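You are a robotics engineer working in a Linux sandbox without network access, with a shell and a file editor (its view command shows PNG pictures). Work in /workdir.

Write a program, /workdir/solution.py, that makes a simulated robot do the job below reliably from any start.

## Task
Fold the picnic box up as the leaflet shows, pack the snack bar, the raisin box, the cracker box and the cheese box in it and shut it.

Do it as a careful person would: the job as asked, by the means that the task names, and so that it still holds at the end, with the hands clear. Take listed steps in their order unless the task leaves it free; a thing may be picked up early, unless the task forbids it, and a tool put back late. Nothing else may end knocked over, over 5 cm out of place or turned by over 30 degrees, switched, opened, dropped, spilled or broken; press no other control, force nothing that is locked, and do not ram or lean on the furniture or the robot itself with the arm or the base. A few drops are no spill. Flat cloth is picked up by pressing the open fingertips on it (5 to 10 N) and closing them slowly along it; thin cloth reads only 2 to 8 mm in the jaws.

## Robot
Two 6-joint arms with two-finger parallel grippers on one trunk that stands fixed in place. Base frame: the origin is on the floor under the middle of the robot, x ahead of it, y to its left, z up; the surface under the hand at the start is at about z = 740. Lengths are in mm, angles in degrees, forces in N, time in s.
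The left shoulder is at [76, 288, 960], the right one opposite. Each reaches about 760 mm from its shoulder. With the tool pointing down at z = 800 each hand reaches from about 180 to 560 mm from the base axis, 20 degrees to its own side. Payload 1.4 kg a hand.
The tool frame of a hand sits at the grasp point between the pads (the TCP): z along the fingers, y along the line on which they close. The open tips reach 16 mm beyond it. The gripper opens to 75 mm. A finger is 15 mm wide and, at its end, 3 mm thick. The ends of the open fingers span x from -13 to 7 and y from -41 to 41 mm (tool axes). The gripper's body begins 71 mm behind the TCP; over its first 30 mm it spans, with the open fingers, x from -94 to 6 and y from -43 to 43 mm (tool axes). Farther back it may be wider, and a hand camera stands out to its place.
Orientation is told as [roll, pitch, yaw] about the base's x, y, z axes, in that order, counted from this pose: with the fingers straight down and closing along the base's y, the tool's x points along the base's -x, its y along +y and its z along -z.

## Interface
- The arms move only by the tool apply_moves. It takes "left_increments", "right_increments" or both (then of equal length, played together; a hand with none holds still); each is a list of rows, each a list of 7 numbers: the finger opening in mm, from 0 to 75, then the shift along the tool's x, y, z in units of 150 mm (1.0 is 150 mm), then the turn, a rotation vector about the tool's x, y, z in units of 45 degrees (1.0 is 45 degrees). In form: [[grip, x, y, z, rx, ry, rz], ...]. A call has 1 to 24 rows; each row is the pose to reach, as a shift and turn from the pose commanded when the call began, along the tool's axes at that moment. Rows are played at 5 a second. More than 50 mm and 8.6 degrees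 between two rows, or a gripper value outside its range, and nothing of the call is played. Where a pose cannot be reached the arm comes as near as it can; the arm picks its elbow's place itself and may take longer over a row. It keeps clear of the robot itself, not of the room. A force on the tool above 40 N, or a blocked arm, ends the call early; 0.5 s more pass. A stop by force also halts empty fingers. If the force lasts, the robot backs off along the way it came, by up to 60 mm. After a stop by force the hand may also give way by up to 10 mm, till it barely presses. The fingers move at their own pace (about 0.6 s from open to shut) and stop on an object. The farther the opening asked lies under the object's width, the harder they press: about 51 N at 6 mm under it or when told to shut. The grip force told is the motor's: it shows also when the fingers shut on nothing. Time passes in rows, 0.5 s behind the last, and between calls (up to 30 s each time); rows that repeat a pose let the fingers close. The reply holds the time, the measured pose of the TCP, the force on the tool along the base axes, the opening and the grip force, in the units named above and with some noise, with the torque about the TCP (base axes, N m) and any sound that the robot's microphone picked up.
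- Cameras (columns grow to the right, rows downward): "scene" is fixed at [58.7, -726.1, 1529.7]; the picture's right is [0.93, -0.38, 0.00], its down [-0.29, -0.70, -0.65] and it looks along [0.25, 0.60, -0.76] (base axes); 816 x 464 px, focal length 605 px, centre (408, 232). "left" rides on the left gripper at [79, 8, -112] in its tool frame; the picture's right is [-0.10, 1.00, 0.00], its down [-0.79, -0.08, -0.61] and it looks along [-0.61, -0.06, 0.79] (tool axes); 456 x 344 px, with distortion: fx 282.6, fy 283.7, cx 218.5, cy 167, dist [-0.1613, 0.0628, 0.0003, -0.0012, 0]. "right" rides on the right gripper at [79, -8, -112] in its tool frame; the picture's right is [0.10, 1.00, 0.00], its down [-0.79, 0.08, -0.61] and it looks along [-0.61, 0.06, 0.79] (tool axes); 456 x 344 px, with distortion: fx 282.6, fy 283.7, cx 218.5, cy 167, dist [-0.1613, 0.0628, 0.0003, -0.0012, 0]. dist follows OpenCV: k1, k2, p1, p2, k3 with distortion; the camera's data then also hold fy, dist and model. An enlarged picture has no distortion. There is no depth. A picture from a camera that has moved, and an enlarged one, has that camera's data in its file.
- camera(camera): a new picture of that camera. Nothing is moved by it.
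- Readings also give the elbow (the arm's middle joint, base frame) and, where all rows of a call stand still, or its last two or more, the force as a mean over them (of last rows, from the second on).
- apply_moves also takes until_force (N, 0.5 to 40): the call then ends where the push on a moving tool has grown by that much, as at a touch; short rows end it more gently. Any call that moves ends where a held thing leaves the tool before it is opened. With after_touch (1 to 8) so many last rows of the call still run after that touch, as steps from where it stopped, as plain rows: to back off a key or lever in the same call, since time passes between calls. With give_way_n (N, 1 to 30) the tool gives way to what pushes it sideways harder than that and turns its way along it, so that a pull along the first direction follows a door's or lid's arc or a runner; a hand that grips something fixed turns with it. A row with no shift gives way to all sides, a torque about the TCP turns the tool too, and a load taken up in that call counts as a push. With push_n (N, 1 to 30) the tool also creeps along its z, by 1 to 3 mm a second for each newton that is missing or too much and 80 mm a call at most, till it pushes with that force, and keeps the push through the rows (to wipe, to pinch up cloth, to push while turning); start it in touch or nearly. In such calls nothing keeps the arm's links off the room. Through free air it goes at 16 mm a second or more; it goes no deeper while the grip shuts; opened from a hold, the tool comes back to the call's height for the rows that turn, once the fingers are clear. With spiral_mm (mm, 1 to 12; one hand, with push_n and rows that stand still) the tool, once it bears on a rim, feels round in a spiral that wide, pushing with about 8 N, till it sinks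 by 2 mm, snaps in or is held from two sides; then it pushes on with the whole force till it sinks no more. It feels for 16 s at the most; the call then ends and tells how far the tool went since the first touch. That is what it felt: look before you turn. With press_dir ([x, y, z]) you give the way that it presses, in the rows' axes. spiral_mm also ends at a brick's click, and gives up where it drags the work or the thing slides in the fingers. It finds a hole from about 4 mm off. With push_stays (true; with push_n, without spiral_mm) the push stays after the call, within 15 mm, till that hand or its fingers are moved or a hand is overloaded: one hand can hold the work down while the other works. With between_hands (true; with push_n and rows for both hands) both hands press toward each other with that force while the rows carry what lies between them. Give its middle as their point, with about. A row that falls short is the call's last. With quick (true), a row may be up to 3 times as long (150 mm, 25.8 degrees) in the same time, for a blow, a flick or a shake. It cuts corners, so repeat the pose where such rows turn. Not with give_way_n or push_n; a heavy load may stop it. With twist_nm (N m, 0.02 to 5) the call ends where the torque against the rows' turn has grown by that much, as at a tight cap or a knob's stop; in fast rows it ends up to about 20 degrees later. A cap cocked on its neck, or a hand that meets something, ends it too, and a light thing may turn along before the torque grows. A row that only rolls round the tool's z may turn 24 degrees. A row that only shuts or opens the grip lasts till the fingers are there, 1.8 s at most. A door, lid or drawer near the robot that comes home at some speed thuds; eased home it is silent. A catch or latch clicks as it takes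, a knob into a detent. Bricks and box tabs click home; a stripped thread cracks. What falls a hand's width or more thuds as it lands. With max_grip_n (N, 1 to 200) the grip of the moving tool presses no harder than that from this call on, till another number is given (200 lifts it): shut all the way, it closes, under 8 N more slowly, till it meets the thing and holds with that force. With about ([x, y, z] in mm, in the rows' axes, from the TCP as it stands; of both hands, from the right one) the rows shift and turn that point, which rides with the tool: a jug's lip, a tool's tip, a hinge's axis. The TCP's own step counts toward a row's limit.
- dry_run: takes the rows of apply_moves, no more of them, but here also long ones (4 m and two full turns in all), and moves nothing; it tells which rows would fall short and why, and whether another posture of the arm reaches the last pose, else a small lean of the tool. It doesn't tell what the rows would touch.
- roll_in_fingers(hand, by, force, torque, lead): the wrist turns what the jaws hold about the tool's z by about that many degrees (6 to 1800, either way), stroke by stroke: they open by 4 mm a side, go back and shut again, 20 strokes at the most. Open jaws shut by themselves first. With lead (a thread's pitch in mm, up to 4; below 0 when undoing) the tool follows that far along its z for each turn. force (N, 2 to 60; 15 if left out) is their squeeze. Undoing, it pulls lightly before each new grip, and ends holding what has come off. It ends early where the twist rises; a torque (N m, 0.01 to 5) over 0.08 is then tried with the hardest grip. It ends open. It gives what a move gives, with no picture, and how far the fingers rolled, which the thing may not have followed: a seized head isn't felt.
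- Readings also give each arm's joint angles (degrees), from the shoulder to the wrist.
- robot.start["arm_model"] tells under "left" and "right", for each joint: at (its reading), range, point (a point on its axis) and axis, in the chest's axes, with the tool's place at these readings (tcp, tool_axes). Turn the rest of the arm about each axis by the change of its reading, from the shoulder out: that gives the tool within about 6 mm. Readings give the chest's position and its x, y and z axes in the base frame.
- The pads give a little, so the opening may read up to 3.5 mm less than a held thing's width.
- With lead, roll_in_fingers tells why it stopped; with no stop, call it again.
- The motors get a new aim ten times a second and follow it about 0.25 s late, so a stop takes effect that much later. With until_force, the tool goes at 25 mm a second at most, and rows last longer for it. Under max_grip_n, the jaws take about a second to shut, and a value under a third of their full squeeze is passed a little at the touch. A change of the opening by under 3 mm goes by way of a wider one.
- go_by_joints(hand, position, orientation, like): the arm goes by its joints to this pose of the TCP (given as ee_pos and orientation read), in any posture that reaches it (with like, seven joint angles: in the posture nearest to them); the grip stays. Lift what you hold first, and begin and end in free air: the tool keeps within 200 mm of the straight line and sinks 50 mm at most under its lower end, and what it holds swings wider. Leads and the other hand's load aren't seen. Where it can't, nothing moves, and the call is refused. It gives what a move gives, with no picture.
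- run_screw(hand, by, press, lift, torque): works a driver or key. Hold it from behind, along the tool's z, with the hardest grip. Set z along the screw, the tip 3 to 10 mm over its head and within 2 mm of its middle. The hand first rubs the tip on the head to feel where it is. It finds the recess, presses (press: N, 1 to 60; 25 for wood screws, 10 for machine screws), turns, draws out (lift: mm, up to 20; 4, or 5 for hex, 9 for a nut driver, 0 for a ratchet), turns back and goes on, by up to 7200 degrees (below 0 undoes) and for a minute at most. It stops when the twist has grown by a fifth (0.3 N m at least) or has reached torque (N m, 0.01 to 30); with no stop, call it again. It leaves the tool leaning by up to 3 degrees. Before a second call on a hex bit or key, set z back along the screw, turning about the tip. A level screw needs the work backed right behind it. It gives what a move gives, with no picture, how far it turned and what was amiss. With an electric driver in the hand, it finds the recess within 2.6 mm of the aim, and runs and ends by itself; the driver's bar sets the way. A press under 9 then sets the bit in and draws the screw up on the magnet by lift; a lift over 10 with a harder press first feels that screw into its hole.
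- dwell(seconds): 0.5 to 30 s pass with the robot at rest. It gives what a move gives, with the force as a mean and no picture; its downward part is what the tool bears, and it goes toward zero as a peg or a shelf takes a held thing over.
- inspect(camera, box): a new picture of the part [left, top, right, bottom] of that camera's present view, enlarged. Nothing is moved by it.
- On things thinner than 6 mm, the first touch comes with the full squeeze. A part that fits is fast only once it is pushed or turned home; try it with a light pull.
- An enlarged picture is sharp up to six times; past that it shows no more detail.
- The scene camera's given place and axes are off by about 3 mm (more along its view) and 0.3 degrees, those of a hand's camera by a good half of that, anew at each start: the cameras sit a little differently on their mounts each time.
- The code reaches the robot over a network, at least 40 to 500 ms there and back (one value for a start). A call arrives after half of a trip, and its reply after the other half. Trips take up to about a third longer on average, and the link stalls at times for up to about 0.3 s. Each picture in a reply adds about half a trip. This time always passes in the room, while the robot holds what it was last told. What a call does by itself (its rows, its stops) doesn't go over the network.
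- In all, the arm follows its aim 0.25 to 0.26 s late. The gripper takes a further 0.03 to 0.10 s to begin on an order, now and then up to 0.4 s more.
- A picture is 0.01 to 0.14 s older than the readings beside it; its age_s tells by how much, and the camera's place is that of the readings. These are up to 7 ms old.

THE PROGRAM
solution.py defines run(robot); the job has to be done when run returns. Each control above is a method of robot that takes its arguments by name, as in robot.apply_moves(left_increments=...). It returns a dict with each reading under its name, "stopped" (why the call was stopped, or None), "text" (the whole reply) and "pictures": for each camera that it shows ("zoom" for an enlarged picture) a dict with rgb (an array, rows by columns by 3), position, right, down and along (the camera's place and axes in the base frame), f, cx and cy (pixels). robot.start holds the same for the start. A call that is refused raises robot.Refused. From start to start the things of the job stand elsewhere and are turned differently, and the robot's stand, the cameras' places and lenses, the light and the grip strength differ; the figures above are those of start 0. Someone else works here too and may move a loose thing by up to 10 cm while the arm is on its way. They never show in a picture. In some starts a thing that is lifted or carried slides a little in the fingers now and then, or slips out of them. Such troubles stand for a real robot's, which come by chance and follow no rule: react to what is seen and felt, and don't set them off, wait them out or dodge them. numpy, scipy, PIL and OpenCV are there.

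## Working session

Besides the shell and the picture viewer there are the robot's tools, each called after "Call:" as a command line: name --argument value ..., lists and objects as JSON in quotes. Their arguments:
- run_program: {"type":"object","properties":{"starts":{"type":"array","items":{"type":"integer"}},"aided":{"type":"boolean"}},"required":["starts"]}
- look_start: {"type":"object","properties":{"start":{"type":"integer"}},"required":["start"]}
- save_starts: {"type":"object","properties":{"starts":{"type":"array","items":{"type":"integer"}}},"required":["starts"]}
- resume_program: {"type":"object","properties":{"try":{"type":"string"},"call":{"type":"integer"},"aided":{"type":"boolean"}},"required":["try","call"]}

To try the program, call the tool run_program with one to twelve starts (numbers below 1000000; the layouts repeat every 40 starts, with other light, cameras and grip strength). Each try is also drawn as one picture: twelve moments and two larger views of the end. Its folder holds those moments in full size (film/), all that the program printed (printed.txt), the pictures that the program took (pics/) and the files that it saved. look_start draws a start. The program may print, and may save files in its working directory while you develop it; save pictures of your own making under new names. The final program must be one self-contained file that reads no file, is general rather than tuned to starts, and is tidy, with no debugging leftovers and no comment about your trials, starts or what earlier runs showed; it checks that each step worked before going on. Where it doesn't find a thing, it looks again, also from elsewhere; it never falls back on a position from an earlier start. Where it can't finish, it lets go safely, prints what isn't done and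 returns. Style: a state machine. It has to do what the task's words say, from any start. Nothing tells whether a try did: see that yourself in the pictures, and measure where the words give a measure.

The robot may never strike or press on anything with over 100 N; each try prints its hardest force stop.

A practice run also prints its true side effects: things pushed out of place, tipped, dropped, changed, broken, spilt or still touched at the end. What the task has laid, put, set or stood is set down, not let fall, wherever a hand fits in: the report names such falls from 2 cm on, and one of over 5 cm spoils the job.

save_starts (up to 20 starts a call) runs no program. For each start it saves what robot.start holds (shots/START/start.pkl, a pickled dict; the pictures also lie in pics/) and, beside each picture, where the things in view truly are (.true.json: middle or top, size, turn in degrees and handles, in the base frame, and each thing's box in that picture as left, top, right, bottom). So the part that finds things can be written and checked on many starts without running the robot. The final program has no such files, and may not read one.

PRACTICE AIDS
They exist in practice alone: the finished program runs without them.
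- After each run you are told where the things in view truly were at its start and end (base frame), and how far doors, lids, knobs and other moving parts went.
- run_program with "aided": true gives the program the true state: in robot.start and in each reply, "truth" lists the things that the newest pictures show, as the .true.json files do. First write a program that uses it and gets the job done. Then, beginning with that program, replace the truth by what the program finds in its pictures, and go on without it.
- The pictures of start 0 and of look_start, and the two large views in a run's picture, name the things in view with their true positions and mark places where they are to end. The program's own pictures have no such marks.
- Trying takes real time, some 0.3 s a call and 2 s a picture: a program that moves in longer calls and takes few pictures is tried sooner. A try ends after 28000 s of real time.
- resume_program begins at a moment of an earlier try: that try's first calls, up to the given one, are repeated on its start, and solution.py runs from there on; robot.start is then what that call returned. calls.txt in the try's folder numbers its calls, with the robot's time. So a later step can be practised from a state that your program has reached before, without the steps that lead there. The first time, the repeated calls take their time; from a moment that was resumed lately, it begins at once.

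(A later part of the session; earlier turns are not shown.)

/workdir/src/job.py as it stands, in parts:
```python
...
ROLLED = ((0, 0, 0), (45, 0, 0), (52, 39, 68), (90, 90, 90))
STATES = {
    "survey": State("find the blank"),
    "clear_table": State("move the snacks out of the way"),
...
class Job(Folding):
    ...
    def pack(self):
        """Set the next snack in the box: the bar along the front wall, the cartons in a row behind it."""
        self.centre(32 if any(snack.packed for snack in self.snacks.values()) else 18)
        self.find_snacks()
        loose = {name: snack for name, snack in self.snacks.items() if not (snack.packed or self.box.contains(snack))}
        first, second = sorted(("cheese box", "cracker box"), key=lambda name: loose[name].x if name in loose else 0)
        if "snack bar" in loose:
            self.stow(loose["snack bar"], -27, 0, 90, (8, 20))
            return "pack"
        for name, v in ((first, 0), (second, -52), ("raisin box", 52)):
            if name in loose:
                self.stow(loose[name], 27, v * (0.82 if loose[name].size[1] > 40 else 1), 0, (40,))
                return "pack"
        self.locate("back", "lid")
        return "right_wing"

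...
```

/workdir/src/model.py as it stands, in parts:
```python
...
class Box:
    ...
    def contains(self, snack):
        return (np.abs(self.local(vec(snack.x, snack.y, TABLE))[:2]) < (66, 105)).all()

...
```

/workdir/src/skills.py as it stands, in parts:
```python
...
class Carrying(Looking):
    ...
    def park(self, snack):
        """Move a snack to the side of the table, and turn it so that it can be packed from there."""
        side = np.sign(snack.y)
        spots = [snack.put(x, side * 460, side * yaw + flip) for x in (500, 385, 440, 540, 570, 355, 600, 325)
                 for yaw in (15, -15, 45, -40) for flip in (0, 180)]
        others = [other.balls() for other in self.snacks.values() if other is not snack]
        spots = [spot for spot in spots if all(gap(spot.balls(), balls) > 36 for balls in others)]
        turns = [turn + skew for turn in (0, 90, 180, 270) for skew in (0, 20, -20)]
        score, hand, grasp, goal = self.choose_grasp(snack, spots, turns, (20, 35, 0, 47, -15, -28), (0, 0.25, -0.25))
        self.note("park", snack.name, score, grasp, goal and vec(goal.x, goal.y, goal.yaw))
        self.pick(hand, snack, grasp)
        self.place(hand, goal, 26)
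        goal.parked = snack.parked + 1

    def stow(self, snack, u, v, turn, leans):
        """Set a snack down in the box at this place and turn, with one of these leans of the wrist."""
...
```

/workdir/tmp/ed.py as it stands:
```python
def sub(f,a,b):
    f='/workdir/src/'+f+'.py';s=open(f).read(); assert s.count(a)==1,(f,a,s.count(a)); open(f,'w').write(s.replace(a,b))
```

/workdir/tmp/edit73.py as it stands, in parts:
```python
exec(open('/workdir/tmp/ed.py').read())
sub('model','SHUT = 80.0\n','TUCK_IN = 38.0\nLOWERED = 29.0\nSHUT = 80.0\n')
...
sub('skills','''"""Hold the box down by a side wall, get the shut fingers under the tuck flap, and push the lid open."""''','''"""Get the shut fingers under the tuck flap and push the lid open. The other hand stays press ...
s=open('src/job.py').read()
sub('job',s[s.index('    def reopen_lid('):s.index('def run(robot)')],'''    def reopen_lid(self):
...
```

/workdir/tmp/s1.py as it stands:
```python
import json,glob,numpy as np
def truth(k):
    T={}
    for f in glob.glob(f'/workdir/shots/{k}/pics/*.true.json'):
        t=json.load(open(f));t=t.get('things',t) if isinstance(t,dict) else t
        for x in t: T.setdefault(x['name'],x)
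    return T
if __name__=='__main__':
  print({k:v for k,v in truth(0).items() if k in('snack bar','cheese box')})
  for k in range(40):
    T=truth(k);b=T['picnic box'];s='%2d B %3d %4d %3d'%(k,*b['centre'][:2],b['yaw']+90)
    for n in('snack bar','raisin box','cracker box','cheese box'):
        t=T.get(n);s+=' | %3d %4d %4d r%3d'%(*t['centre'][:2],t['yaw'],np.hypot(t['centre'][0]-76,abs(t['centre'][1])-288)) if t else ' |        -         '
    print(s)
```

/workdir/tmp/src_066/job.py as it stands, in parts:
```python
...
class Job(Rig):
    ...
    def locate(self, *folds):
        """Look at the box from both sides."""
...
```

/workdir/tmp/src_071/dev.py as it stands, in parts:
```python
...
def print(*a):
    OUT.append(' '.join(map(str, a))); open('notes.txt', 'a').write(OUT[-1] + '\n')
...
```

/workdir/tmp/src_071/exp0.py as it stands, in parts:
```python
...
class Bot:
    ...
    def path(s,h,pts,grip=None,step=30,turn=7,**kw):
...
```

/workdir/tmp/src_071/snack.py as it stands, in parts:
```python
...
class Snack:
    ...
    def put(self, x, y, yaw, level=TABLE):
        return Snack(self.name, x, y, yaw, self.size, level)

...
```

```bash
cd /workdir; cat src/base.py src/view.py
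```

```text
import re
from collections import Counter, namedtuple
from contextlib import suppress

import cv2
import numpy as np
from scipy.spatial.transform import Rotation as Rot

DOWN = np.diag([-1.0, 1.0, -1.0])
HANDS = ("left", "right")
EX, EY, EZ = np.eye(3)
Pose = namedtuple("Pose", "p R grip push", defaults=[np.zeros(3)])


class Trouble(Exception):
    """A step did not work out."""


def require(condition, trouble):
    if not condition:
        raise Trouble(trouble)


def vec(*a):
    return np.array(a, float)


def cos(deg):
    return np.cos(np.radians(deg))


def sin(deg):
    return np.sin(np.radians(deg))


def unit(v):
    return np.asarray(v, float) / np.linalg.norm(v)


def rot(axis, deg):
    return cv2.Rodrigues(unit(axis) * np.radians(deg))[0]


def expm(w):
    return cv2.Rodrigues(np.asarray(w, float))[0]


def logm(R):
    return cv2.Rodrigues(R)[0].ravel()


def axes(z, x):
    """Tool axes with the fingers along z and the camera's side as near to x as can be."""
    z = unit(z)
    x = unit(x - z * (z @ np.asarray(x, float)))
    return np.column_stack([x, np.cross(z, x), z])


class Arm:
    """Kinematics of one arm, in the base frame."""

    def __init__(self, start, hand):
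        m = start["arm_model"][hand]
        C, c = np.array(start["chest axes"]).T, np.array(start["chest position"])
        use = [0, 1, 3, 4, 5, 6]
        self.q0 = np.array(m["at"])[use]
        self.lo, self.hi = (np.array(m["range"])[use] + (2, -2)).T
        self.point = np.array(m["point"])[use] @ C.T + c
        self.axis = np.array([unit(a) for a in np.array(m["axis"])[use] @ C.T])
        self.tcp = C @ m["tcp"] + c
        self.tool = Rot.from_matrix(C @ np.array(m["tool_axes"]).T).as_matrix()

    def chain(self, q):
        R, t, points, dirs = np.eye(3), np.zeros(3), [], []
        for p, a, d in zip(self.point, self.axis, np.radians(q - self.q0)):
            points.append(R @ p + t)
            dirs.append(R @ a)
            R = R @ expm(a * d)
            t = points[-1] - R @ p
        return R @ self.tcp + t, R @ self.tool, np.array(points), np.array(dirs)

    def solve(self, p, R, q=None):
        """Joint angles for a pose, and by how much they miss it (mm and degrees); at a joint's end the turn gives way."""
        q = self.q0.copy() if q is None else q.copy()
        for _ in range(40):
            p1, R1, points, dirs = self.chain(q)
            e = np.r_[p - p1, 40 * cv2.Rodrigues(R @ R1.T)[0].ravel()]
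            J = np.vstack([np.cross(dirs, p1 - points).T, 40 * dirs.T])
            d = np.linalg.solve(J.T @ J + 10 * np.eye(6), J.T @ e)
            J[:, ((q <= self.lo) & (d < 0)) | ((q >= self.hi) & (d > 0))] = 0
            d = np.degrees(np.linalg.solve(J.T @ J + 10 * np.eye(6), J.T @ e))
            if np.abs(d).max() < 0.01:
                break
            q = np.clip(q + d * min(1, 20 / np.abs(d).max()), self.lo, self.hi)
        return q, np.linalg.norm(e[:3]) + np.degrees(np.linalg.norm(e[3:]) / 40)


def chroma(rgb):
    r, g, b = cv2.GaussianBlur(rgb.astype(np.float32), (0, 0), 0.7).transpose(2, 0, 1)
    return np.log((r + 6) / (b + 6)), np.log((g + 6) / (r + 6)), (r + g + b) / 3, (r + g) / 2 - b


def colour_cast(rgb):
    """How far a camera's picture of the table, its bluest large surface, is off the table's plain colour."""
    warm, green, light, _ = chroma(rgb)
    blue = np.where(light > 35, green - warm, -9)
    table = np.abs(blue - np.percentile(blue, 94) + 0.05) < 0.1
    return np.median(warm[table]) + 0.25, np.median(green[table]) - 0.15


class View:
    """One picture with its camera; R takes the base frame to the camera's axes."""

    def __init__(self, picture, cast=None):
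        self.rgb = picture["rgb"]
        self.R = Rot.from_matrix([picture["right"], picture["down"], picture["along"]]).as_matrix()
        self.p = np.array(picture["position"], float)
        self.f = vec(picture["f"], picture.get("fy", picture["f"]))
        self.centre = vec(picture["cx"], picture["cy"]) - 0.5
        self.dist = np.array(picture.get("dist", np.zeros(5)), float)
        self.size = vec(*self.rgb.shape[1::-1])
        cast = cast or colour_cast(self.rgb)
        warm, green, self.light, self.yellow = chroma(self.rgb)
        self.warm, self.green = warm - cast[0], green - cast[1]
        self.card = ((self.warm > 0.65) & (self.green > -0.45) & (self.green < -0.08)).astype(np.float32)
        self.table = ((self.green - self.warm > 0.2) & (self.warm > -0.6) & (self.green < 0.32)).astype(np.float32)
        plain = np.median(self.light[self.table > 0]) if self.table.any() else 90
        self.bare = np.maximum(self.table, (self.warm < 0.45) & (self.light > plain))

    def project(self, points, R=None, p=None):
        """Pixels of these points, and which of them lie in the picture."""
        c = (points - (self.p if p is None else p)) @ (self.R if R is None else R).T
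        xy = c[:, :2] / np.maximum(c[:, 2:], 1.0)
        r2 = (xy * xy).sum(1, keepdims=True)
        k1, k2, p1, p2, _ = self.dist
        near = np.minimum(r2, 2.0)
        swirl = 2 * xy[:, :1] * xy[:, 1:] * vec(p1, p2) + (near + 2 * xy * xy) * vec(p2, p1)
        px = (xy * (1 + k1 * near + k2 * near * near) + swirl) * self.f + self.centre
        return px, (c[:, 2] > 20) & (r2[:, 0] < 2) & (px > 2).all(1) & (px < self.size - 3).all(1)

    def rays(self, px):
        K = np.array([[self.f[0], 0, self.centre[0]], [0, self.f[1], self.centre[1]], [0, 0, 1]])
        xy = cv2.undistortPoints(np.asarray(px, float).reshape(-1, 1, 2), K, self.dist).reshape(-1, 2)
        return np.c_[xy, np.ones(len(xy))] @ self.R

    def on_level(self, px, z):
        d = self.rays(px)
        return self.p + d * ((z - self.p[2]) / d[:, 2:])


def sample(image, px):
    px = px.astype(np.float32)
    if px.ndim == 2:
        return image[tuple(np.clip(np.round(px[:, ::-1]).astype(int), 0, np.array(image.shape[:2]) - 1).T)]
    return cv2.remap(image, px[..., 0], px[..., 1], cv2.INTER_LINEAR, borderMode=cv2.BORDER_REPLICATE)


def depth_to_card(origin, points, Rs, ts, skip=None):
    """For the ray to each point, the share of its length at which it first meets a panel."""
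    first = np.full(len(points), np.inf)
    for i, name in enumerate(NAMES):
        o, d = (origin - ts[i]) @ Rs[i], (points - origin) @ Rs[i]
        k = (BOARD / 2 - o[2]) / np.where(np.abs(d[:, 2]) < 1e-6, 1e-6, d[:, 2])
        hit = (k > 0) & within(PANELS[name][3], o[:2] + k[:, None] * d[:, :2], 0.5)
        if skip is not None:
            hit &= skip != i
        first = np.where(hit, np.minimum(first, k), first)
    return first


def find_edges(view, box, reach, R=None, p=None):
    """Look for the box's outline within reach (mm) of where it is expected: panels, flat points, pixels, normals."""
    eye = view.p if p is None else p
    Rs, ts = box.frames()
    Rp, tp = Rs[EDGE_PANEL], ts[EDGE_PANEL]
    above = np.einsum("ij,ij->i", eye - tp, Rp[:, :, 2]) - BOARD / 2
    flat = np.c_[EDGE_AT + EDGE_CREASE[:, None] * EDGE_NORMAL, np.where(above > 0, BOARD, 0.0)]
    points = np.einsum("nij,nj->ni", Rp, flat) + tp
    out = np.einsum("nij,nj->ni", Rp[:, :, :2], EDGE_NORMAL)
    px, seen = view.project(points, R, p)
    far = np.linalg.norm(points - eye, axis=1)
    along = view.project(points + np.cross(Rp[:, :, 2], out), R, p)[0] - px
    normal = np.c_[along[:, 1], -along[:, 0]] / (np.linalg.norm(along, axis=1)[:, None] + 1e-9)
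    across = ((view.project(points + out, R, p)[0] - px) * normal).sum(1)
    normal *= np.sign(across)[:, None]
    scale = view.f[0] / far
    seen &= np.abs(across) > 0.2 * scale
    seen &= depth_to_card(eye, points, Rs, ts, EDGE_PANEL) > 1 - 4 / far
    seen &= np.isinf(depth_to_card(eye, points + 6 * out, Rs, ts))
    i = np.flatnonzero(seen)
    if len(i) == 0:
        return i, flat[i], px[i], normal[i], scale[i]
    span = np.clip(reach * scale[i], 2.5, 60)[:, None]
    steps = np.arange(-int(span.max()) - 2, int(span.max()) + 3, 1.0)
    line = px[i, None] + normal[i, None] * steps[:, None]
    drop = sample(view.yellow, line - 0.7 * normal[i, None]) - sample(view.yellow, line + 0.7 * normal[i, None])
    beyond = line + normal[i, None] * (3 + 2.2 * scale[i, None, None])
    good = (sample(view.card, line - 2.5 * normal[i, None]) > 0.5) & (sample(view.table, beyond) > 0.5)
    score = np.where(good & (np.abs(steps) <= span), drop * np.exp(-0.5 * (steps / span) ** 2), 0)
    k = np.clip(score.argmax(1), 1, len(steps) - 2)
    a, b, c = (drop[np.arange(len(i)), k + j] for j in (-1, 0, 1))
    shift = steps[k] + np.clip(0.5 * (a - c) / np.minimum(a - 2 * b + c, -1e-3), -1, 1)
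    found = score.max(1) > 7
    i, shift = i[found], shift[found]
    return EDGE_PANEL[i], flat[i], px[i] + normal[i] * shift[:, None], normal[i], scale[i]


def edge_errors(view, edges, frames, R=None, p=None):
    """How far the outline lies from the edges found, in units of what is to be expected."""
    panel, flat, px, normal, scale = edges
    points = np.einsum("nij,nj->ni", frames[0][panel], flat) + frames[1][panel]
    return ((view.project(points, R, p)[0] - px) * normal).sum(1) / np.hypot(0.5, 0.5 * scale)


def settle(errors, x, spread, soft=1.5, rounds=3):
    """Robust least squares of errors(x), with x held to zero by its spread; also gives the weight of the result."""
    for _ in range(rounds):
        e = errors(x)
        J = np.column_stack([(errors(x + d) - e) / 1e-3 for d in np.eye(len(x)) * 1e-3])
        w = 1 / (1 + (e / soft) ** 2)
        weight = J.T @ (J * w[:, None]) + np.diag(1 / spread ** 2)
        x = x - np.linalg.solve(weight, J.T @ (w * e) + x / spread ** 2)
    return x, weight


def box_mask(view, box):
    """The pixels that the box covers."""
    mask = np.zeros(view.card.shape, np.uint8)
    for R, t, name in zip(*box.frames(), NAMES):
        corners = PANELS[name][3]
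        rim = np.linspace(corners, np.roll(corners, -1, 0), 3, endpoint=False).transpose(1, 0, 2).reshape(-1, 2)
        px = view.project(np.c_[rim, np.full(len(rim), BOARD / 2)] @ R.T + t)[0]
        cv2.fillPoly(mask, [np.round(np.clip(px, -2000, 3000)).astype(np.int32)], 1)
    return mask


def agreement(view, box):
    """Card minus background inside the box's outline, counted in pixels."""
    inside = box_mask(view, box) > 0
    return view.card[inside].sum() - view.bare[inside].sum()


def search_folds(views, box, folds):
    """The box with these folds as they best fit the pictures, roughly; one that does not show stays as it is."""
    for name in folds:
        angles = box.folds[name] + np.arange(-160, 120, 5.0)
        angles = [*angles[(angles > -36) & (angles < 56)], EAR_IN] if "ear" in name else angles[(angles > -6) & (angles < 104)]
        box = box.folded({name: max(angles, key=lambda a: sum(agreement(v, box.folded({name: a})) for v in views) - 2.5 * abs(a - box.folds[name]))})
    return box


def misfit(views, box):
    """The share of the box's picture that shows table, or that is missing from the card around it."""
    wrong, right = 0, 1
    for view in views:
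        mask, blur = box_mask(view, box), np.ones((7, 7), np.uint8)
        around = cv2.dilate(mask, blur, iterations=5) - cv2.dilate(mask, blur, iterations=2)
        wrong += (view.table * cv2.erode(mask, blur)).sum() + (view.card * around).sum()
        right += (view.card * mask).sum()
    return wrong / right


def search_box(views, box, reach, turn):
    """The pose within this reach and turn of the given one that best fits the pictures, roughly."""
    Rs, ts = Box(0, 0, 0, box.folds).frames()
    inner = np.einsum("nij,nj->ni", Rs[EDGE_PANEL, :, :2], EDGE_AT - 9 * EDGE_NORMAL) + ts[EDGE_PANEL]
    outer = np.einsum("nij,nj->ni", Rs[EDGE_PANEL, :, :2], EDGE_AT + 9 * EDGE_NORMAL) + ts[EDGE_PANEL]
    best, step = box.folded({}), max(reach / 14, 4.0)
    while True:
        shifts = np.arange(-reach, reach + 0.1, step)
        shifts = np.array([(x, y, 0) for x in shifts for y in shifts]) + vec(best.x, best.y, 0)
        clear = [np.isinf(depth_to_card(v.p, outer @ rot(EZ, best.yaw).T + vec(best.x, best.y, 0), *best.frames())) for v in views]
        found = []
        for yaw in best.yaw + np.linspace(-turn, turn, 2 * int(np.ceil(turn * 3 / step)) + 1):
            score = np.zeros(len(shifts))
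            for view, free in zip(views, clear):
                for points, sign in ((inner[free][::3], 1), (inner[~free][::12], 1), (outer[free][::3], -1)):
                    px, seen = view.project((points @ rot(EZ, yaw).T + shifts[:, None]).reshape(-1, 3))
                    score += sign * (seen * sample(view.card - view.table, px)).reshape(len(shifts), -1).sum(1)
            found.append((score.max(), *shifts[score.argmax(), :2], yaw))
        best.x, best.y, best.yaw = max(found)[1:]
        if step <= 4:
            return best
        reach, turn, step = 1.5 * step, step / 2, max(step / 3, 4.0)


def moved_camera(view, x):
    """The camera's axes and place after a shift and a turn (degrees) about a point before it."""
    turn = expm(np.radians(x[3:]))
    pivot = view.p + 150 * view.R[2]
    return view.R @ turn.T, pivot + x[:3] + turn @ (view.p - pivot)


def place_camera(view, box, spread):
    """Where a camera truly is, from the box's outline: its shift and turn, and the weight of that; None if it is not seen."""
    seeming, pivot, frames = search_box([view], box, 56, 8), view.p + 150 * view.R[2], box.frames()
    x = np.r_[box.at(*seeming.local(pivot)) - pivot, 0, 0, box.yaw - seeming.yaw]
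    for reach in (24, 16, 10, 6, 3, 2):
        edges = find_edges(view, box, reach, *moved_camera(view, x))
        if len(edges[0]) < 35:
            return None
        x, weight = settle(lambda y: edge_errors(view, edges, frames, *moved_camera(view, y)), x, spread, max(1.5, reach / 2))
    if np.median(np.abs(edge_errors(view, edges, frames, *moved_camera(view, x)))) > 0.8:
        return None
    return x, weight


def fit_box(views, box, folds=()):
    """Fit the box's pose and these folds to its edges; gives the box and the number of edge points that agree with it."""
    spread = np.r_[15, 15, 5, np.full(len(folds), 12.0), np.tile([0.3, 0.3, 1.0, 0.3, 0.3, 0.3], len(views))]
    n = 3 + len(folds)

    def posed(x):
        new = Box(box.x + x[0], box.y + x[1], box.yaw + x[2], box.folds)
        new.folds.update({name: box.folds[name] + d for name, d in zip(folds, x[3:])})
        return new, [moved_camera(v, y) for v, y in zip(views, x[n:].reshape(-1, 6))]

    def errors(x):
        new, cameras = posed(x)
        frames = new.frames()
        return np.concatenate([edge_errors(v, e, frames, *c) for v, e, c in zip(views, edges, cameras)])

    x = np.zeros(len(spread))
    for reach in (12, 7.2, 3.6, 2):
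        new, cameras = posed(x)
        edges = [find_edges(v, new, reach, *c) for v, c in zip(views, cameras)]
        x = settle(errors, x, spread, max(1.5, reach / 2))[0]
    return posed(x)[0], int((np.abs(errors(x)) < 2).sum())
```

```bash
cd /workdir; cat src/hand.py src/snack.py; python3 -m pyflakes --version; python3 -m pycodestyle --version
```

```text
def read_pose(reading, name):
    turn = Rot.from_euler("xyz", reading[name + "_orientation"], degrees=True).as_matrix()
    return np.array(reading[name + "_ee_pos"], float), turn @ DOWN


def find_tip(view, px):
    """The apex of a dark fingertip near this pixel, or None."""
    x, y = np.round(px).astype(int)
    patch = cv2.resize(view.light[y - 16:y + 20, x - 18:x + 18], None, fx=4, fy=4)
    finger, ground = np.percentile(patch[100:], 10), np.percentile(patch[:60], 25)
    if ground < 1.5 * finger + 5:
        return None
    labels = cv2.connectedComponents((patch < (finger + ground) / 2).astype(np.uint8))[1]
    mask = labels == np.bincount(labels[-1], minlength=2)[1:].argmax() + 1
    top = np.argmax(mask.sum(1) >= 12)
    if not 4 <= top < 100 or mask[top + 12].sum() > 48:
        return None
    return vec(x - 18, y - 16) + (vec(np.nonzero(mask[top:top + 10])[1].mean(), top) - 1.5) / 4


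class Hand:
    """One arm with its gripper and camera, and what is known of the errors of its readings.

    The errors are: offsets of the six joints, a shift of the base, the sag of three joints, and the camera's seat."""

    SPREAD = vec(0.7, 0.7, 0.7, 3, 3, 3, 15, 5, 4, 0.4, 0.5, 0.5, 1.5, 1.5, 1.5, 0.25, 0.25, 0.25)
    STIFFNESS = vec(220, 280, 180, 25, 17, 7)

    def __init__(self, start, name):
        self.name, self.side = name, 1 if name == "left" else -1
        self.arm = Arm(start, name)
        self.errors = np.zeros(len(self.SPREAD))
        self.aim = read_pose(start, name)
        self.q = self.arm.solve(*self.aim)[0]
        self.grip, self.goal, self.load = start[name + "_opening"], None, np.zeros((0, 4))
        view = View(start["pictures"][name])
        self.eye, self.eye_axes = (view.p - self.aim[0]) @ self.aim[1], view.R @ self.aim[1]
        self.cast = colour_cast(view.rgb)

    def true_pose(self, p, R, q, errors=None):
        """Where the tool truly is when it reads p and R, at the joint angles q."""
        e = self.errors if errors is None else errors
        p0, R0, points, dirs = self.arm.chain(q)
        masses = np.array([(points[1] + points[2]) / 2, (points[2] + points[3]) / 2, points[4], p0 + R0 @ vec(-43, 0, -130)])
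        share = vec(1.4, 1.0, 0.45, 0.9) * (np.arange(6)[:, None] < vec(2, 3, 4, 6))
        lever = share @ masses - share.sum(1)[:, None] * points
        torque = 0.0098 * (lever[:, 0] * dirs[:, 1] - lever[:, 1] * dirs[:, 0])
        dq = e[:6] + vec(0, 0, 0, 0.2, 0.15, 0.2) * np.tanh(torque / 0.05)
        dq[1:4] += (e[9:12] + vec(0.2, 1.2, 0.3)) * torque[1:4] / vec(8, 5, 1.5)
        p1, R1 = self.arm.chain(q + dq)[:2]
        return p + p1 - p0 + e[6:9], R1 @ R0.T @ R

    def command(self, p, R, q):
        """The pose to ask for so that the tool truly comes to p and R, its joint angles, and by how much they miss."""
        pc, Rc = p, R
        for _ in range(3):
            q, miss = self.arm.solve(pc, Rc, q)
            pt, Rt = self.true_pose(pc, Rc, q)
            pc, Rc = pc + p - pt, R @ Rt.T @ Rc
        return pc, Rot.from_matrix(Rc).as_matrix(), q, miss

    def pose(self):
        """The true pose that the hand is told to keep."""
        return self.goal or Pose(*self.true_pose(*self.aim, self.q), self.grip)

    def increments(self, rows):
        """The robot's rows for these rows of (joint angles, opening), whose last becomes the hand's aim."""
        (p0, R0), self.goal, out = self.aim, None, []
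        for self.q, self.grip in rows:
            self.aim = p, R = self.arm.chain(self.q)[:2]
            out.append(np.r_[np.clip(self.grip, 0, 75), (p - p0) @ R0 / 150, np.degrees(logm(R0.T @ R)) / 45].tolist())
        return out

    def strain(self, q, force):
        """By how much the joints must be told to go on for the fingertips to push with this force."""
        p, R, points, dirs = self.arm.chain(q)
        return np.degrees(np.cross(dirs, p + 16 * R[:, 2] - points) @ force / 1000 / self.STIFFNESS)

    def give(self, force):
        """How far the fingertips would go in free air when told to push with this force."""
        return self.arm.chain(self.q + self.strain(self.q, force))[0] - self.arm.chain(self.q)[0]

    def balls(self, q=None, grip=None):
        q = self.q if q is None else q
        balls = arm_balls(self.arm, q + self.errors[:6], self.name, self.grip if grip is None else grip, self.load)
        return balls + np.r_[self.errors[6:9] - 3 * EZ, 0]

    def reading_of(self, view):
        R = view.R.T @ self.eye_axes
        p = view.p - R @ self.eye
        return p, R, self.arm.solve(p, R, self.q)[0]

    def tip_pixels(self, view, errors):
        """Where the tips of the open fingers are to be seen."""
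        tips = np.array([(4.7, -39.85, 16), (4.7, 39.85, 16)])
        return view.project(tips, self.eye_axes @ expm(np.radians(errors[15:18])), self.eye + errors[12:15])[0]

    def tips_in(self, views):
        """Where the tips of the open fingers are seen, or None."""
        found = [[find_tip(view, px) for px in self.tip_pixels(view, 0 * self.errors)] for view in views]
        found = [pair for pair in found if all(px is not None for px in pair)]
        return np.median(found, 0) if len(found) > 1 else None

    def camera(self, reading, errors=None):
        """The true axes and place of the hand's camera at this reading."""
        e = self.errors if errors is None else errors
        p, R = self.true_pose(*reading, e)
        return self.eye_axes @ expm(np.radians(e[15:18])) @ R.T, p + R @ (self.eye + e[12:15])


def calibrate(sightings, hands, box):
    """Find both arms' errors and the box's pose from where the cameras saw themselves to be.

    A sighting is (hand or None for the scene camera, reading, view, shift and turn, weight).
    Gives the box, the scene camera's shift and turn, and the disagreement left in each sighting."""
    n = len(Hand.SPREAD)
    spread = np.r_[Hand.SPREAD, Hand.SPREAD, 4, 4, 4, 0.3, 0.3, 0.3, 30, 30, 10]
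    jitter = np.diag(vec(0.6, 0.6, 0.6, 0.2, 0.2, 0.2) ** 2)
    views = [[s[2] for s in sightings if s[0] is hand] for hand in hands]
    tips = [hand.tips_in(seen) for hand, seen in zip(hands, views)]
    roots = [np.linalg.cholesky(np.linalg.inv(np.linalg.inv(s[4]) + jitter)).T for s in sightings]

    def errors(x):
        turn, centre, out = rot(EZ, x[-1]), box.at(0, 0, 0), []
        for (hand, reading, view, moved, _), root in zip(sightings, roots):
            if hand is None:
                R, p = view.R @ expm(np.radians(x[2 * n + 3:2 * n + 6])).T, view.p + x[2 * n:2 * n + 3]
            else:
                R, p = hand.camera(reading, x[hands.index(hand) * n:][:n])
            R, p = R @ turn, centre + turn.T @ (p - centre - vec(x[-3], x[-2], 0))
            model = np.r_[p + 150 * R[2] - view.p - 150 * view.R[2], np.degrees(cv2.Rodrigues(R.T @ view.R)[0].ravel())]
            out.append(root @ (model - moved))
        for i, hand in enumerate(hands):
            if tips[i] is not None:
                out.append((hand.tip_pixels(views[i][0], x[i * n:][:n]) - tips[i]).ravel() / 0.7)
        return np.concatenate(out)

    x = np.zeros(len(spread))
    for soft in (50, 8, 3):
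        x = settle(errors, x, spread, soft, 2)[0]
    for i, hand in enumerate(hands):
        hand.errors = x[i * n:][:n]
    return Box(box.x + x[-3], box.y + x[-2], box.yaw + x[-1]), x[2 * n:2 * n + 6], np.abs(errors(x)[:6 * len(sightings)]).reshape(-1, 6).max(1)


SNACKS = {"snack bar": (125, 34, 21), "cheese box": (46, 20, 50), "cracker box": (52, 22, 56), "raisin box": (42, 19, 56)}
UNKNOWN = 0.125


class Snack:
    """A snack as a block: its middle, its turn, its length, width and height as it lies, and the level under it."""

    def __init__(self, name, x, y, yaw, size=None, level=TABLE):
        self.name, self.x, self.y, self.yaw, self.level = name, x, y, yaw, level
        self.size = vec(*(SNACKS[name] if size is None else size))
        self.parked, self.packed = 0, False

    def put(self, x, y, yaw, level=TABLE):
        return Snack(self.name, x, y, yaw, self.size, level)

    def points(self, local):
        return local @ rot(EZ, self.yaw).T + vec(self.x, self.y, self.level + self.size[2] / 2)

    def balls(self):
        radius = self.size.min() / 2
        grid = np.meshgrid(*[np.linspace(radius - half, half - radius, int(np.ceil(half / radius * 1.5 - 0.5))) for half in self.size / 2])
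        centres = self.points(np.column_stack([g.ravel() for g in grid]))
        return np.c_[centres, np.full(len(centres), radius + 2)]

    def width(self, turn):
        """Its width between fingers that point along this turn from its length."""
        return self.size[1 - round(turn / 90) % 2]

    def grasp(self, turn, lean, near, grip):
        """The fingers astride it, with the wrist leaning toward this turn from its length and nearer to that end by so much."""
        heading = rot(EZ, self.yaw + turn) @ EX
        R = axes(-cos(lean) * EZ - sin(lean) * heading, heading)
        pads = vec(self.x, self.y, self.level + max(15.5, self.size[2] - 22)) + near * heading
        return Pose(pads - 4 * R[:, 2], R, min(75.0, self.width(turn) + grip))

    def corners(self, grow=0.0):
        """The corners of its hull; the bar's wrapper is flat at both ends, and a carton's edges are blunt."""
        cuts = ((13, 0, 0), (0, 1, 9)) if self.name == "snack bar" else ((2, 0, 0), (0, 2, 0), (0, 0, 2))
        signs = np.array([(x, y, z) for x in (-1, 1) for y in (-1, 1) for z in (-1, 1)])
        return self.points(np.vstack([signs * (self.size / 2 - cut + grow) for cut in cuts]))


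def colours(view):
    """Which pixels have the colour of each snack, which that of the bare table, and which are bright."""
    px, seen = view.project(np.array([(x, y, TABLE) for x in range(200, 760, 16) for y in range(-600, 600, 16)]))
    px = px[seen & (sample(view.table, px) > 0)]
    warm, light = (np.median(sample(image, px)) if len(px) > 10 else plain for image, plain in ((view.warm, -0.25), (view.light, 90)))
    return {"raisin box": (view.green < -0.48) & (view.warm > 0.4) & (view.green + 0.5 * view.warm < -0.05),
            "cheese box": (view.green > 0.24) & (view.green + view.warm > 0.24),
            "cracker box": (view.warm < warm - 0.24) & (view.light > 22),
            "snack bar": (view.warm > 0.55) & (view.green > -0.38) & (view.green < 0),
            "table": (view.table > 0) & (np.abs(view.warm - warm) < 0.14) & (view.light < 1.3 * light),
            "bright": view.light > 0.75 * light}


def hull_mask(view, points, shape, origin=0.0, scale=1.0):
    mask = np.zeros(shape, np.uint8)
    px = (view.project(points)[0] - origin + 0.5) * scale - 0.5
    cv2.fillConvexPoly(mask, cv2.convexHull(np.round(np.clip(px, -2000, 3000) * 8).astype(np.int32)), 1, shift=3)
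    return mask


def snack_evidence(view, name, box):
    """Which pixels have the snack's colour, and for each pixel how much speaks for its showing the snack."""
    covered = cv2.dilate(box_mask(view, box), np.ones((9, 9), np.uint8)) > 0
    kinds = colours(view)
    own = kinds[name] & ~(covered & (name == "snack bar"))
    evidence = np.where(kinds["bright"], 0.5, UNKNOWN).astype(np.float32)
    evidence[view.card > 0] = 0.3
    evidence[(view.card > 0) & covered] = -0.6
    evidence[kinds["table"] | kinds["raisin box"] | kinds["cheese box"] | kinds["cracker box"]] = -1
    evidence[own] = 1
    return own, evidence


def match_snack(views, evidence, snack, sizes, yaws, reach, step):
    """Of these sizes and turns, and the places within reach, the snack that covers most evidence."""
    steps = np.arange(-reach, reach + 0.1, step)
    shifts = np.array([(x, y, 0) for x in steps for y in steps])
    centre, crops, found = snack.points(np.zeros((1, 3))), [], []
    for view, image in zip(views, evidence):
        middle = view.project(centre)[0][0]
        scale = np.linalg.norm(centre - view.p) / view.f[0] / max(step / 2, 0.6)
        moved = (view.project(centre + shifts)[0] - middle) * scale
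        half, margin = int(0.8 * np.linalg.norm(snack.size) / max(step / 2, 0.6)), min(int(np.abs(moved).max()) + 2, 80)
        origin = middle - (half + margin) / scale
        warp = np.c_[np.eye(2) * scale, -origin * scale]
        crops.append((cv2.warpAffine(image, warp, (2 * (half + margin) + 1,) * 2), middle - half / scale, scale, moved + margin, half))
    for size in sizes:
        for yaw in yaws:
            trial, score = Snack(snack.name, snack.x, snack.y, yaw, size, snack.level), 0
            for view, (crop, origin, scale, moved, half) in zip(views, crops):
                mask = hull_mask(view, trial.corners(), (2 * half + 1,) * 2, origin + 0.5 - 0.5 / scale, scale)
                score = score + sample(cv2.matchTemplate(crop, mask.astype(np.float32), cv2.TM_CCORR), moved[None])[0]
            found.append((score.max(), trial.put(*(centre[0] + shifts[score.argmax()])[:2], yaw, snack.level)))
    return max(found, key=lambda pair: pair[0])[1]


def snack_quality(view, own, evidence, snack):
    """How well a picture bears a snack out, from 0 to 1."""
    inside, near, around = (hull_mask(view, snack.corners(grow), own.shape) > 0 for grow in (-1.5, 4, 12))
    ring = around & ~near
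    if view.project(snack.corners(-3))[1].mean() < 0.5 or inside.sum() < 30 or own[inside].mean() < (0.4 if snack.name == "snack bar" else 0.04):
        return 0.0
    return min(1 - 2 * (evidence[inside] < 0).mean() - (evidence[inside] == UNKNOWN).mean() * 0.6, 0.3 + (evidence[ring] < 0).mean() - 3 * own[ring].mean())


def fit_snack(views, seen, snack, sizes, turn, reach):
    """The snack of one of these sizes that best fits the pictures, within this turn and reach, and how well it does."""
    shown = [i for i, view in enumerate(views) if view.project(snack.points(np.zeros((1, 3))))[1][0]]
    if not shown:
        return 0.0, snack
    showing, evidence, fits = [views[i] for i in shown], [seen[i][1] for i in shown], []
    for size in sizes:
        fit = match_snack(showing, evidence, snack, [size], snack.yaw + np.arange(-turn, turn + 1, 12.0), reach, 4)
        for fine in ((12, 6, 2), (5, 3, 1)):
            fit = match_snack(showing, evidence, fit, [size], fit.yaw + np.linspace(-fine[0], fine[0], 9), *fine[1:])
        fits.append((sum(image[hull_mask(view, fit.corners(), image.shape) > 0].sum() for view, image in zip(showing, evidence)), fit))
    snack = fits[-1][1] if fits[-1][0] > 1.12 * fits[0][0] else fits[0][1]
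    return max(snack_quality(views[i], *seen[i], snack) for i in shown), snack


def find_snack(views, name, box, near=None):
    """The snack as it best fits the pictures, or None; with near, only close to that one."""
    seen, places, found = [snack_evidence(view, name, box) for view in views], [], []
    if near:
        quality, snack = fit_snack(views, seen, near, [near.size], 12, 12)
        if quality > 0.7:
            return snack
        found.append((quality, snack))
    for view, (own, _) in zip(views, seen):
        stats, centres = cv2.connectedComponentsWithStats(cv2.morphologyEx(own.astype(np.uint8), cv2.MORPH_CLOSE, np.ones((7, 7), np.uint8)))[2:]
        for area, place in zip(stats[1:, 4], view.on_level(centres, TABLE + 0.65 * SNACKS[name][2])[1:]):
            area = area * (np.linalg.norm(place - view.p) / view.f[0]) ** 2
            if (place - view.p) @ view.R[2] > 0 and 120 < place[0] < 860 and abs(place[1]) < 680 and (1500 if name == "snack bar" else 150) < area < 12000:
                places.append((area, *place[:2]))
    if near:
        places = [place for place in places if np.hypot(place[1] - near.x, place[2] - near.y) < 150]
    length, width, height = SNACKS[name]
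    sizes = [(length, width, height)] + [(height, length, width)] * (name != "snack bar")
    while places and len(found) < 7:
        snack = Snack(name, *max(places)[1:], 0)
        places = [place for place in places if np.hypot(place[1] - snack.x, place[2] - snack.y) > 35]
        quality, snack = fit_snack(views, seen, snack, sizes, 84, 36)
        found.append((quality - 0.1 * bool(near), snack))
    quality, snack = max(found, key=lambda pair: pair[0], default=(0, None))
    return snack if quality > (0.3 if near else 0.55) else None
python3.13: No module named pyflakes
python3.13: No module named pycodestyle
```

```bash
cd /workdir; cat tmp/e18.py; python3 - <<'EOF'
import sys;sys.path.insert(0,'tmp')
from s1 import truth
import collections
c=collections.Counter()
for k in range(40):
    T=truth(k)
    c[tuple((n[:4],T[n]['centre'][1]>0) for n in ('snack bar','raisin box','cracker box','cheese box') if n in T)]+=1
print(c)
EOF
```

```text
exec(open('/workdir/tmp/fake.py').read().split("if __name__")[0])
rng=np.random.default_rng(int(sys.argv[2]));jit=float(sys.argv[3])
for k in eval(sys.argv[1]):
    J=make(k)
    for i,n in enumerate(SNACKS): J.T.setdefault(n,dict(centre=[600,(-1)**i*400,0],yaw=20))
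    def sn(n): return Snack(n,*J.T[n]['centre'][:2],J.T[n]['yaw'])
    for n in rng.permutation(list(SNACKS))[:2 if jit else 0]:
        old=dict(J.T[n])
        for _ in range(30):
            a=rng.uniform(0,360);d=rng.uniform(40,jit);J.T[n]=dict(old,centre=[old['centre'][0]+d*cos(a),old['centre'][1]+d*sin(a),0],yaw=old['yaw']+rng.uniform(-30,30))
            if card_gaps(sn(n).balls(),J.box).min()>15 and all(gap(sn(n).balls(),sn(m).balls())>20 for m in SNACKS if m!=n) and J.T[n]['centre'][0]>230: break
        else: J.T[n]=old
    print(k,[(n[:3],round(t['centre'][0]),round(t['centre'][1])) for n,t in J.T.items() if n in SNACKS],flush=True)
    go(J,'clear_table','back_wall',False)
    J.box=Box(411+rng.uniform(-12,12),rng.uniform(-12,12),rng.uniform(-5,5),{'back':86,'front':88,**{s+n:90 for s in HANDS for n in (' outer',' top',' inner',' front ear',' back ear')}})
    go(J,'pack','right_wing',False)
Counter({(('snac', True), ('rais', True), ('crac', False), ('chee', False)): 39, (('snac', True), ('crac', False), ('chee', False)): 1})
```

```bash
cd /workdir; cp -r src tmp/src_073; python3 - <<'EOF'
exec(open('/workdir/tmp/ed.py').read())
s=open('src/job.py').read()
sub('job',s[s.index('        loose = {name: snack'):s.index('        self.locate("back", "lid")\n        return "right_wing"')],'''        for name, (u, v, turn, leans) in SLOTS.items():
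            snack = self.snacks[name]
            if not (snack.packed or self.box.contains(snack)):
                self.stow(snack, u, v * (0.82 if snack.size[1] > 40 else 1), turn, leans)
                return "pack"
''')
sub('job','''STATES = {
''','''SLOTS = {"snack bar": (-27, 0, 90, (8, 20)), "raisin box": (27, 52, 0, (40,)),
         "cracker box": (27, 0, 0, (40,)), "cheese box": (27, -52, 0, (40,))}
STATES = {
''')
sub('skills','''        spots = [snack.put(x, side * 460, side * yaw + flip) for x in (500, 385, 440, 540, 570, 355, 600, 325)
                 for yaw in (15, -15, 45, -40) for flip in (0, 180)]
''','''        places = (385, 355, 325, 440, 500, 540, 570, 600) if snack.name == "cracker box" else (500, 385, 440, 540, 570, 355, 600, 325)
        spots = [snack.put(x, side * 460, side * yaw + flip) for x in places for yaw in (15, -15, 45, -40) for flip in (0, 180)]
''')
EOF
(V=1 python3 tmp/e18.py "range(0,20)" 0 0 > tmp/o1.txt 2>&1 &) ; V=1 timeout 560 python3 tmp/e18.py "range(20,40)" 0 0 > tmp/o2.txt 2>&1; sleep 10; cat tmp/o1.txt tmp/o2.txt | awk '/^[0-9]/{printf "\n%s:",$1;next} /park/{printf " P%s%s[%s]",substr($2,1,2),$(NF>6?4:3),$(NF-2)} /pack/{printf " k%s%s",substr($2,1,2),$4} /TROUBLE|BAD/{printf " !!%s",$0}' | cut -c1-220
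```

```text
0: Psn17.7[[500] Pcr18.4[440] Pra18.2[540] ksn17.6 kra11.9 kcr11.6 kch0.8 Pch17.7[500] kch16.7
1: Pra18.6[[500] Psn16.3[[385] Pcr13.4[385] Pch15.0[500] ksn17.6 kra16.8 kcr13.3 kch16.8
2: Pra17.5[[500] Pcr18.4[385] Psn17.6[[385] Pch16.9[500] ksn17.7 kra16.9 kcr12.5 kch15.3
3: Pch17.7[500] Psn17.7[[500] Pcr-1.0[385] Pra4.0[[355] ksn17.6 kra16.9 kcr13.2 kch16.0
4: Psn17.6[[500] Pch18.6[500] Pra18.6[[355] Pcr15.9[385] ksn17.7 kra4.7 kcr13.2 kch16.2
5: Psn16.7[[500] Pcr18.4[440] Pra18.6[[355] ksn17.6 kra4.7 kcr16.6 kch16.4
6: Psn15.2[[355] Pra18.6[[500] Pcr18.4[385] Pch17.0[500] ksn17.7 kra16.8 kcr12.9 kch15.8
7: Psn14.9[[385] Pra18.6[[540] Pch18.7[500] ksn17.6 kra16.8 kcr16.7 kch16.8
8: Psn17.6[[500] Pcr18.4[385] Pra18.6[[355] Pch18.7[500] ksn17.7 kra4.7 kcr12.9 kch15.9
9: Psn17.7[[500] Pcr18.5[385] Pra18.7[[355] Pch18.7[500] ksn17.6 kra4.8 kcr12.9 kch15.6
10: Pra17.7[[500] Pch18.7[500] Psn17.6[[385] Pcr16.2[385] ksn17.7 kra16.9 kcr13.3 kch16.4
11: Pch16.9[500] Pcr18.5[385] Psn17.7[[500] Pra18.6[[355] ksn17.6 kra4.7 kcr12.8 kch15.6
12: Pcr18.4[385] Pra17.7[[500] Pch18.0[500] Psn12.2[[385] ksn17.6 kra16.8 kcr12.8 kch15.7
13: Pcr15.4[385] Psn13.0[[500] Pra18.6[[385] Pch18.6[500] ksn17.7 kra16.8 kcr16.4 kch15.7
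14: Pra18.7[[500] Pcr18.4[385] Pch18.6[500] ksn17.6 kra16.9 kcr12.9 kch15.7
15: Pch14.4[500] Pra18.6[[500] Pcr18.5[385] Psn17.2[[385] ksn17.6 kra16.8 kcr13.2 kch16.0
16: Pch18.6[500] Psn17.7[[500] Pra18.1[[355] Pcr17.9[385] ksn17.6 kra4.7 kcr13.2 kch16.7
17: Pch18.6[500] Psn17.7[[500] Pcr18.4[385] Pra17.2[[355] ksn17.6 kra4.8 kcr13.2 kch16.5
18: Pcr13.4[385] Pra17.6[[385] Pch18.7[500] Psn17.7[[500] ksn17.6 kra16.8 kcr13.2 kch16.9
19:
20: Psn17.6[[500] Pch18.6[500] Pra16.7[[355] Pcr15.0[385] ksn17.7 kra4.8 kcr13.3 kch16.6
21: Pch18.7[500] Pra18.7[[500] Pcr17.9[385] Psn13.7[[385] ksn17.7 kra16.9 kcr13.3 kch16.9
22: Pcr18.4[385] Psn17.6[[500] Pch18.6[500] Pra17.1[[355] ksn17.7 kra4.7 kcr12.5 kch15.2
23: Psn14.8[[385] Pcr17.5[355] Pra18.7[[540] ksn17.7 kra16.9 kcr1.7 Pcr18.5[355] kcr1.7 kch16.0
24: Pcr16.4[385] Psn13.4[[385] Pra18.6[[540] ksn17.7 kra16.8 kcr13.2 kch16.3
25: Pcr13.6[500] Psn17.7[[500] Pra18.6[[355] ksn17.6 kra4.7 kcr16.7 kch16.5
26: Pcr16.4[385] Psn17.6[[540] Pch18.7[500] ksn15.1 kra16.8 kcr12.9 kch15.7
27: Psn17.6[[500] Pch18.7[385] Pra18.7[[355] Pcr18.4[500] ksn17.7 kra4.8 kcr12.2 kch14.5
28: Psn17.7[[500] Pch18.7[500] Pra18.6[[355] Pcr18.0[385] ksn17.6 kra4.7 kcr13.0 kch15.9
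29: Pch16.9[500] Pra17.6[[500] Pcr18.5[385] ksn17.6 kra16.8 kcr12.9 kch15.6
30: Pcr17.4[385] Psn17.7[[500] Pch18.6[500] Pra18.7[[355] ksn17.6 kra4.8 kcr13.2 kch16.3
31: Pcr18.5[385] Pra18.7[[385] Psn17.6[[500] Pch16.9[500] ksn17.7 kra16.9 kcr12.8 kch15.6
32: Pch16.7[500] Pra18.7[[500] Psn17.7[[385] Pcr18.4[385] ksn17.6 kra16.9 kcr12.8 kch15.6
33: Pcr18.4[385] Psn17.7[[500] Pch18.7[500] Pra18.7[[355] ksn17.6 kra4.8 kcr12.8 kch15.8
34: Psn14.8[[385] Pra18.7[[540] Pcr12.6[385] Pch16.4[500] ksn17.7 kra16.9 kcr13.0 kch15.8
35: Pch18.6[500] Psn17.6[[500] Pcr17.9[385] Pra16.8[[355] ksn17.7 kra4.7 kcr13.1 kch15.9
36: Pch18.6[500] Pra18.6[[500] Pcr18.5[385] Psn12.8[[385] ksn17.6 kra16.8 kcr13.3 kch16.7
37: Psn17.6[[540] Pch18.7[500] Pcr15.0[385] ksn14.8 kra16.9 kcr13.3 kch16.6
38: Psn11.5[[500] Pch18.5[500] Pra18.7[[385] Pcr18.4[385] ksn17.7 kra16.9 kcr13.2 kch16.8
39: Pch18.7[500] Pra18.7[[500] Psn16.5[[385] Pcr15.0[385] ksn17.3 kra16.9 kcr12.9 kch15.4
```

```bash
cd /workdir; grep -A12 "^23 " tmp/o2.txt; grep -A9 "^0 " tmp/o1.txt; grep -A9 "^3 " tmp/o1.txt; tail -12 tmp/o1.txt
```

```text
23 [('sna', 284, 383), ('rai', 452, 279), ('cra', 322, -337), ('che', 443, -441)]
     park snack bar 14.8 [  0 -15   0] [385 460 195]
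     park cracker box 17.5 [180   0   0] [ 355 -460  -15]
     park raisin box 18.7 [180  20   0] [540 460  15]
     pack snack bar 17.7 [0 8 0]
     pack raisin box 16.9 [180  40   6]
     pack cracker box 1.7 [160  40   8]
     park cracker box 18.5 [180  20   0] [ 355 -460  -15]
     pack cracker box 1.7 [160  40   8]
     pack cheese box 16.0 [180  40   7]
24 [('sna', 264, 257), ('rai', 429, 298), ('cra', 257, -362), ('che', 496, -501)]
     park cracker box 16.4 [  0 -15   0] [ 385 -460  165]
     park snack bar 13.4 [  0 -28   0] [385 460 165]
0 [('sna', 372, 305), ('cra', 448, -316), ('che', 322, -456), ('rai', 600, -400)]
     park snack bar 17.7 [180  20   0] [500 460  15]
     park cracker box 18.4 [ 0 20  0] [ 440 -460  165]
     park raisin box 18.2 [180  35   0] [ 540 -460  -15]
     pack snack bar 17.6 [180   8   0]
     pack raisin box 11.9 [160  40   6]
     pack cracker box 11.6 [-20  40   8]
     pack cheese box 0.8 [160  40   7]
     park cheese box 17.7 [180   0   0] [ 500 -460  -15]
     pack cheese box 16.7 [180  40   7]
3 [('sna', 501, 261), ('rai', 751, 246), ('cra', 728, -106), ('che', 333, -249)]
     park cheese box 17.7 [180   0   0] [ 500 -460  -15]
     park snack bar 17.7 [180  20   0] [500 460  15]
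     park cracker box -1.0 [160  47  13] [ 385 -460  -15]
     park raisin box 4.0 [180  47  10] [355 460 -15]
     pack snack bar 17.6 [180   8   0]
     pack raisin box 16.9 [180  40   6]
     pack cracker box 13.2 [180  40   8]
     pack cheese box 16.0 [180  40   7]
4 [('sna', 362, 203), ('rai', 524, 173), ('cra', 618, -226), ('che', 447, -384)]
     pack raisin box 16.8 [ 0 40  6]
     pack cracker box 13.2 [ 0 40  8]
     pack cheese box 16.9 [180  40   7]
19 [('sna', 499, 468), ('rai', 481, 379), ('cra', 356, -305), ('che', 565, -156)]
     park cracker box 18.4 [ 0 20  0] [ 385 -460  165]
     park raisin box 18.7 [180  20   0] [385 460  15]
     park snack bar 17.7 [180  20   0] [500 460  45]
     park cheese box 18.0 [180  35   0] [ 500 -460   15]
     pack snack bar 17.2 [180   8   0]
     pack raisin box 16.9 [180  40   6]
     pack cracker box 12.8 [ 0 40  8]
     pack cheese box 15.4 [180  40   7]
```

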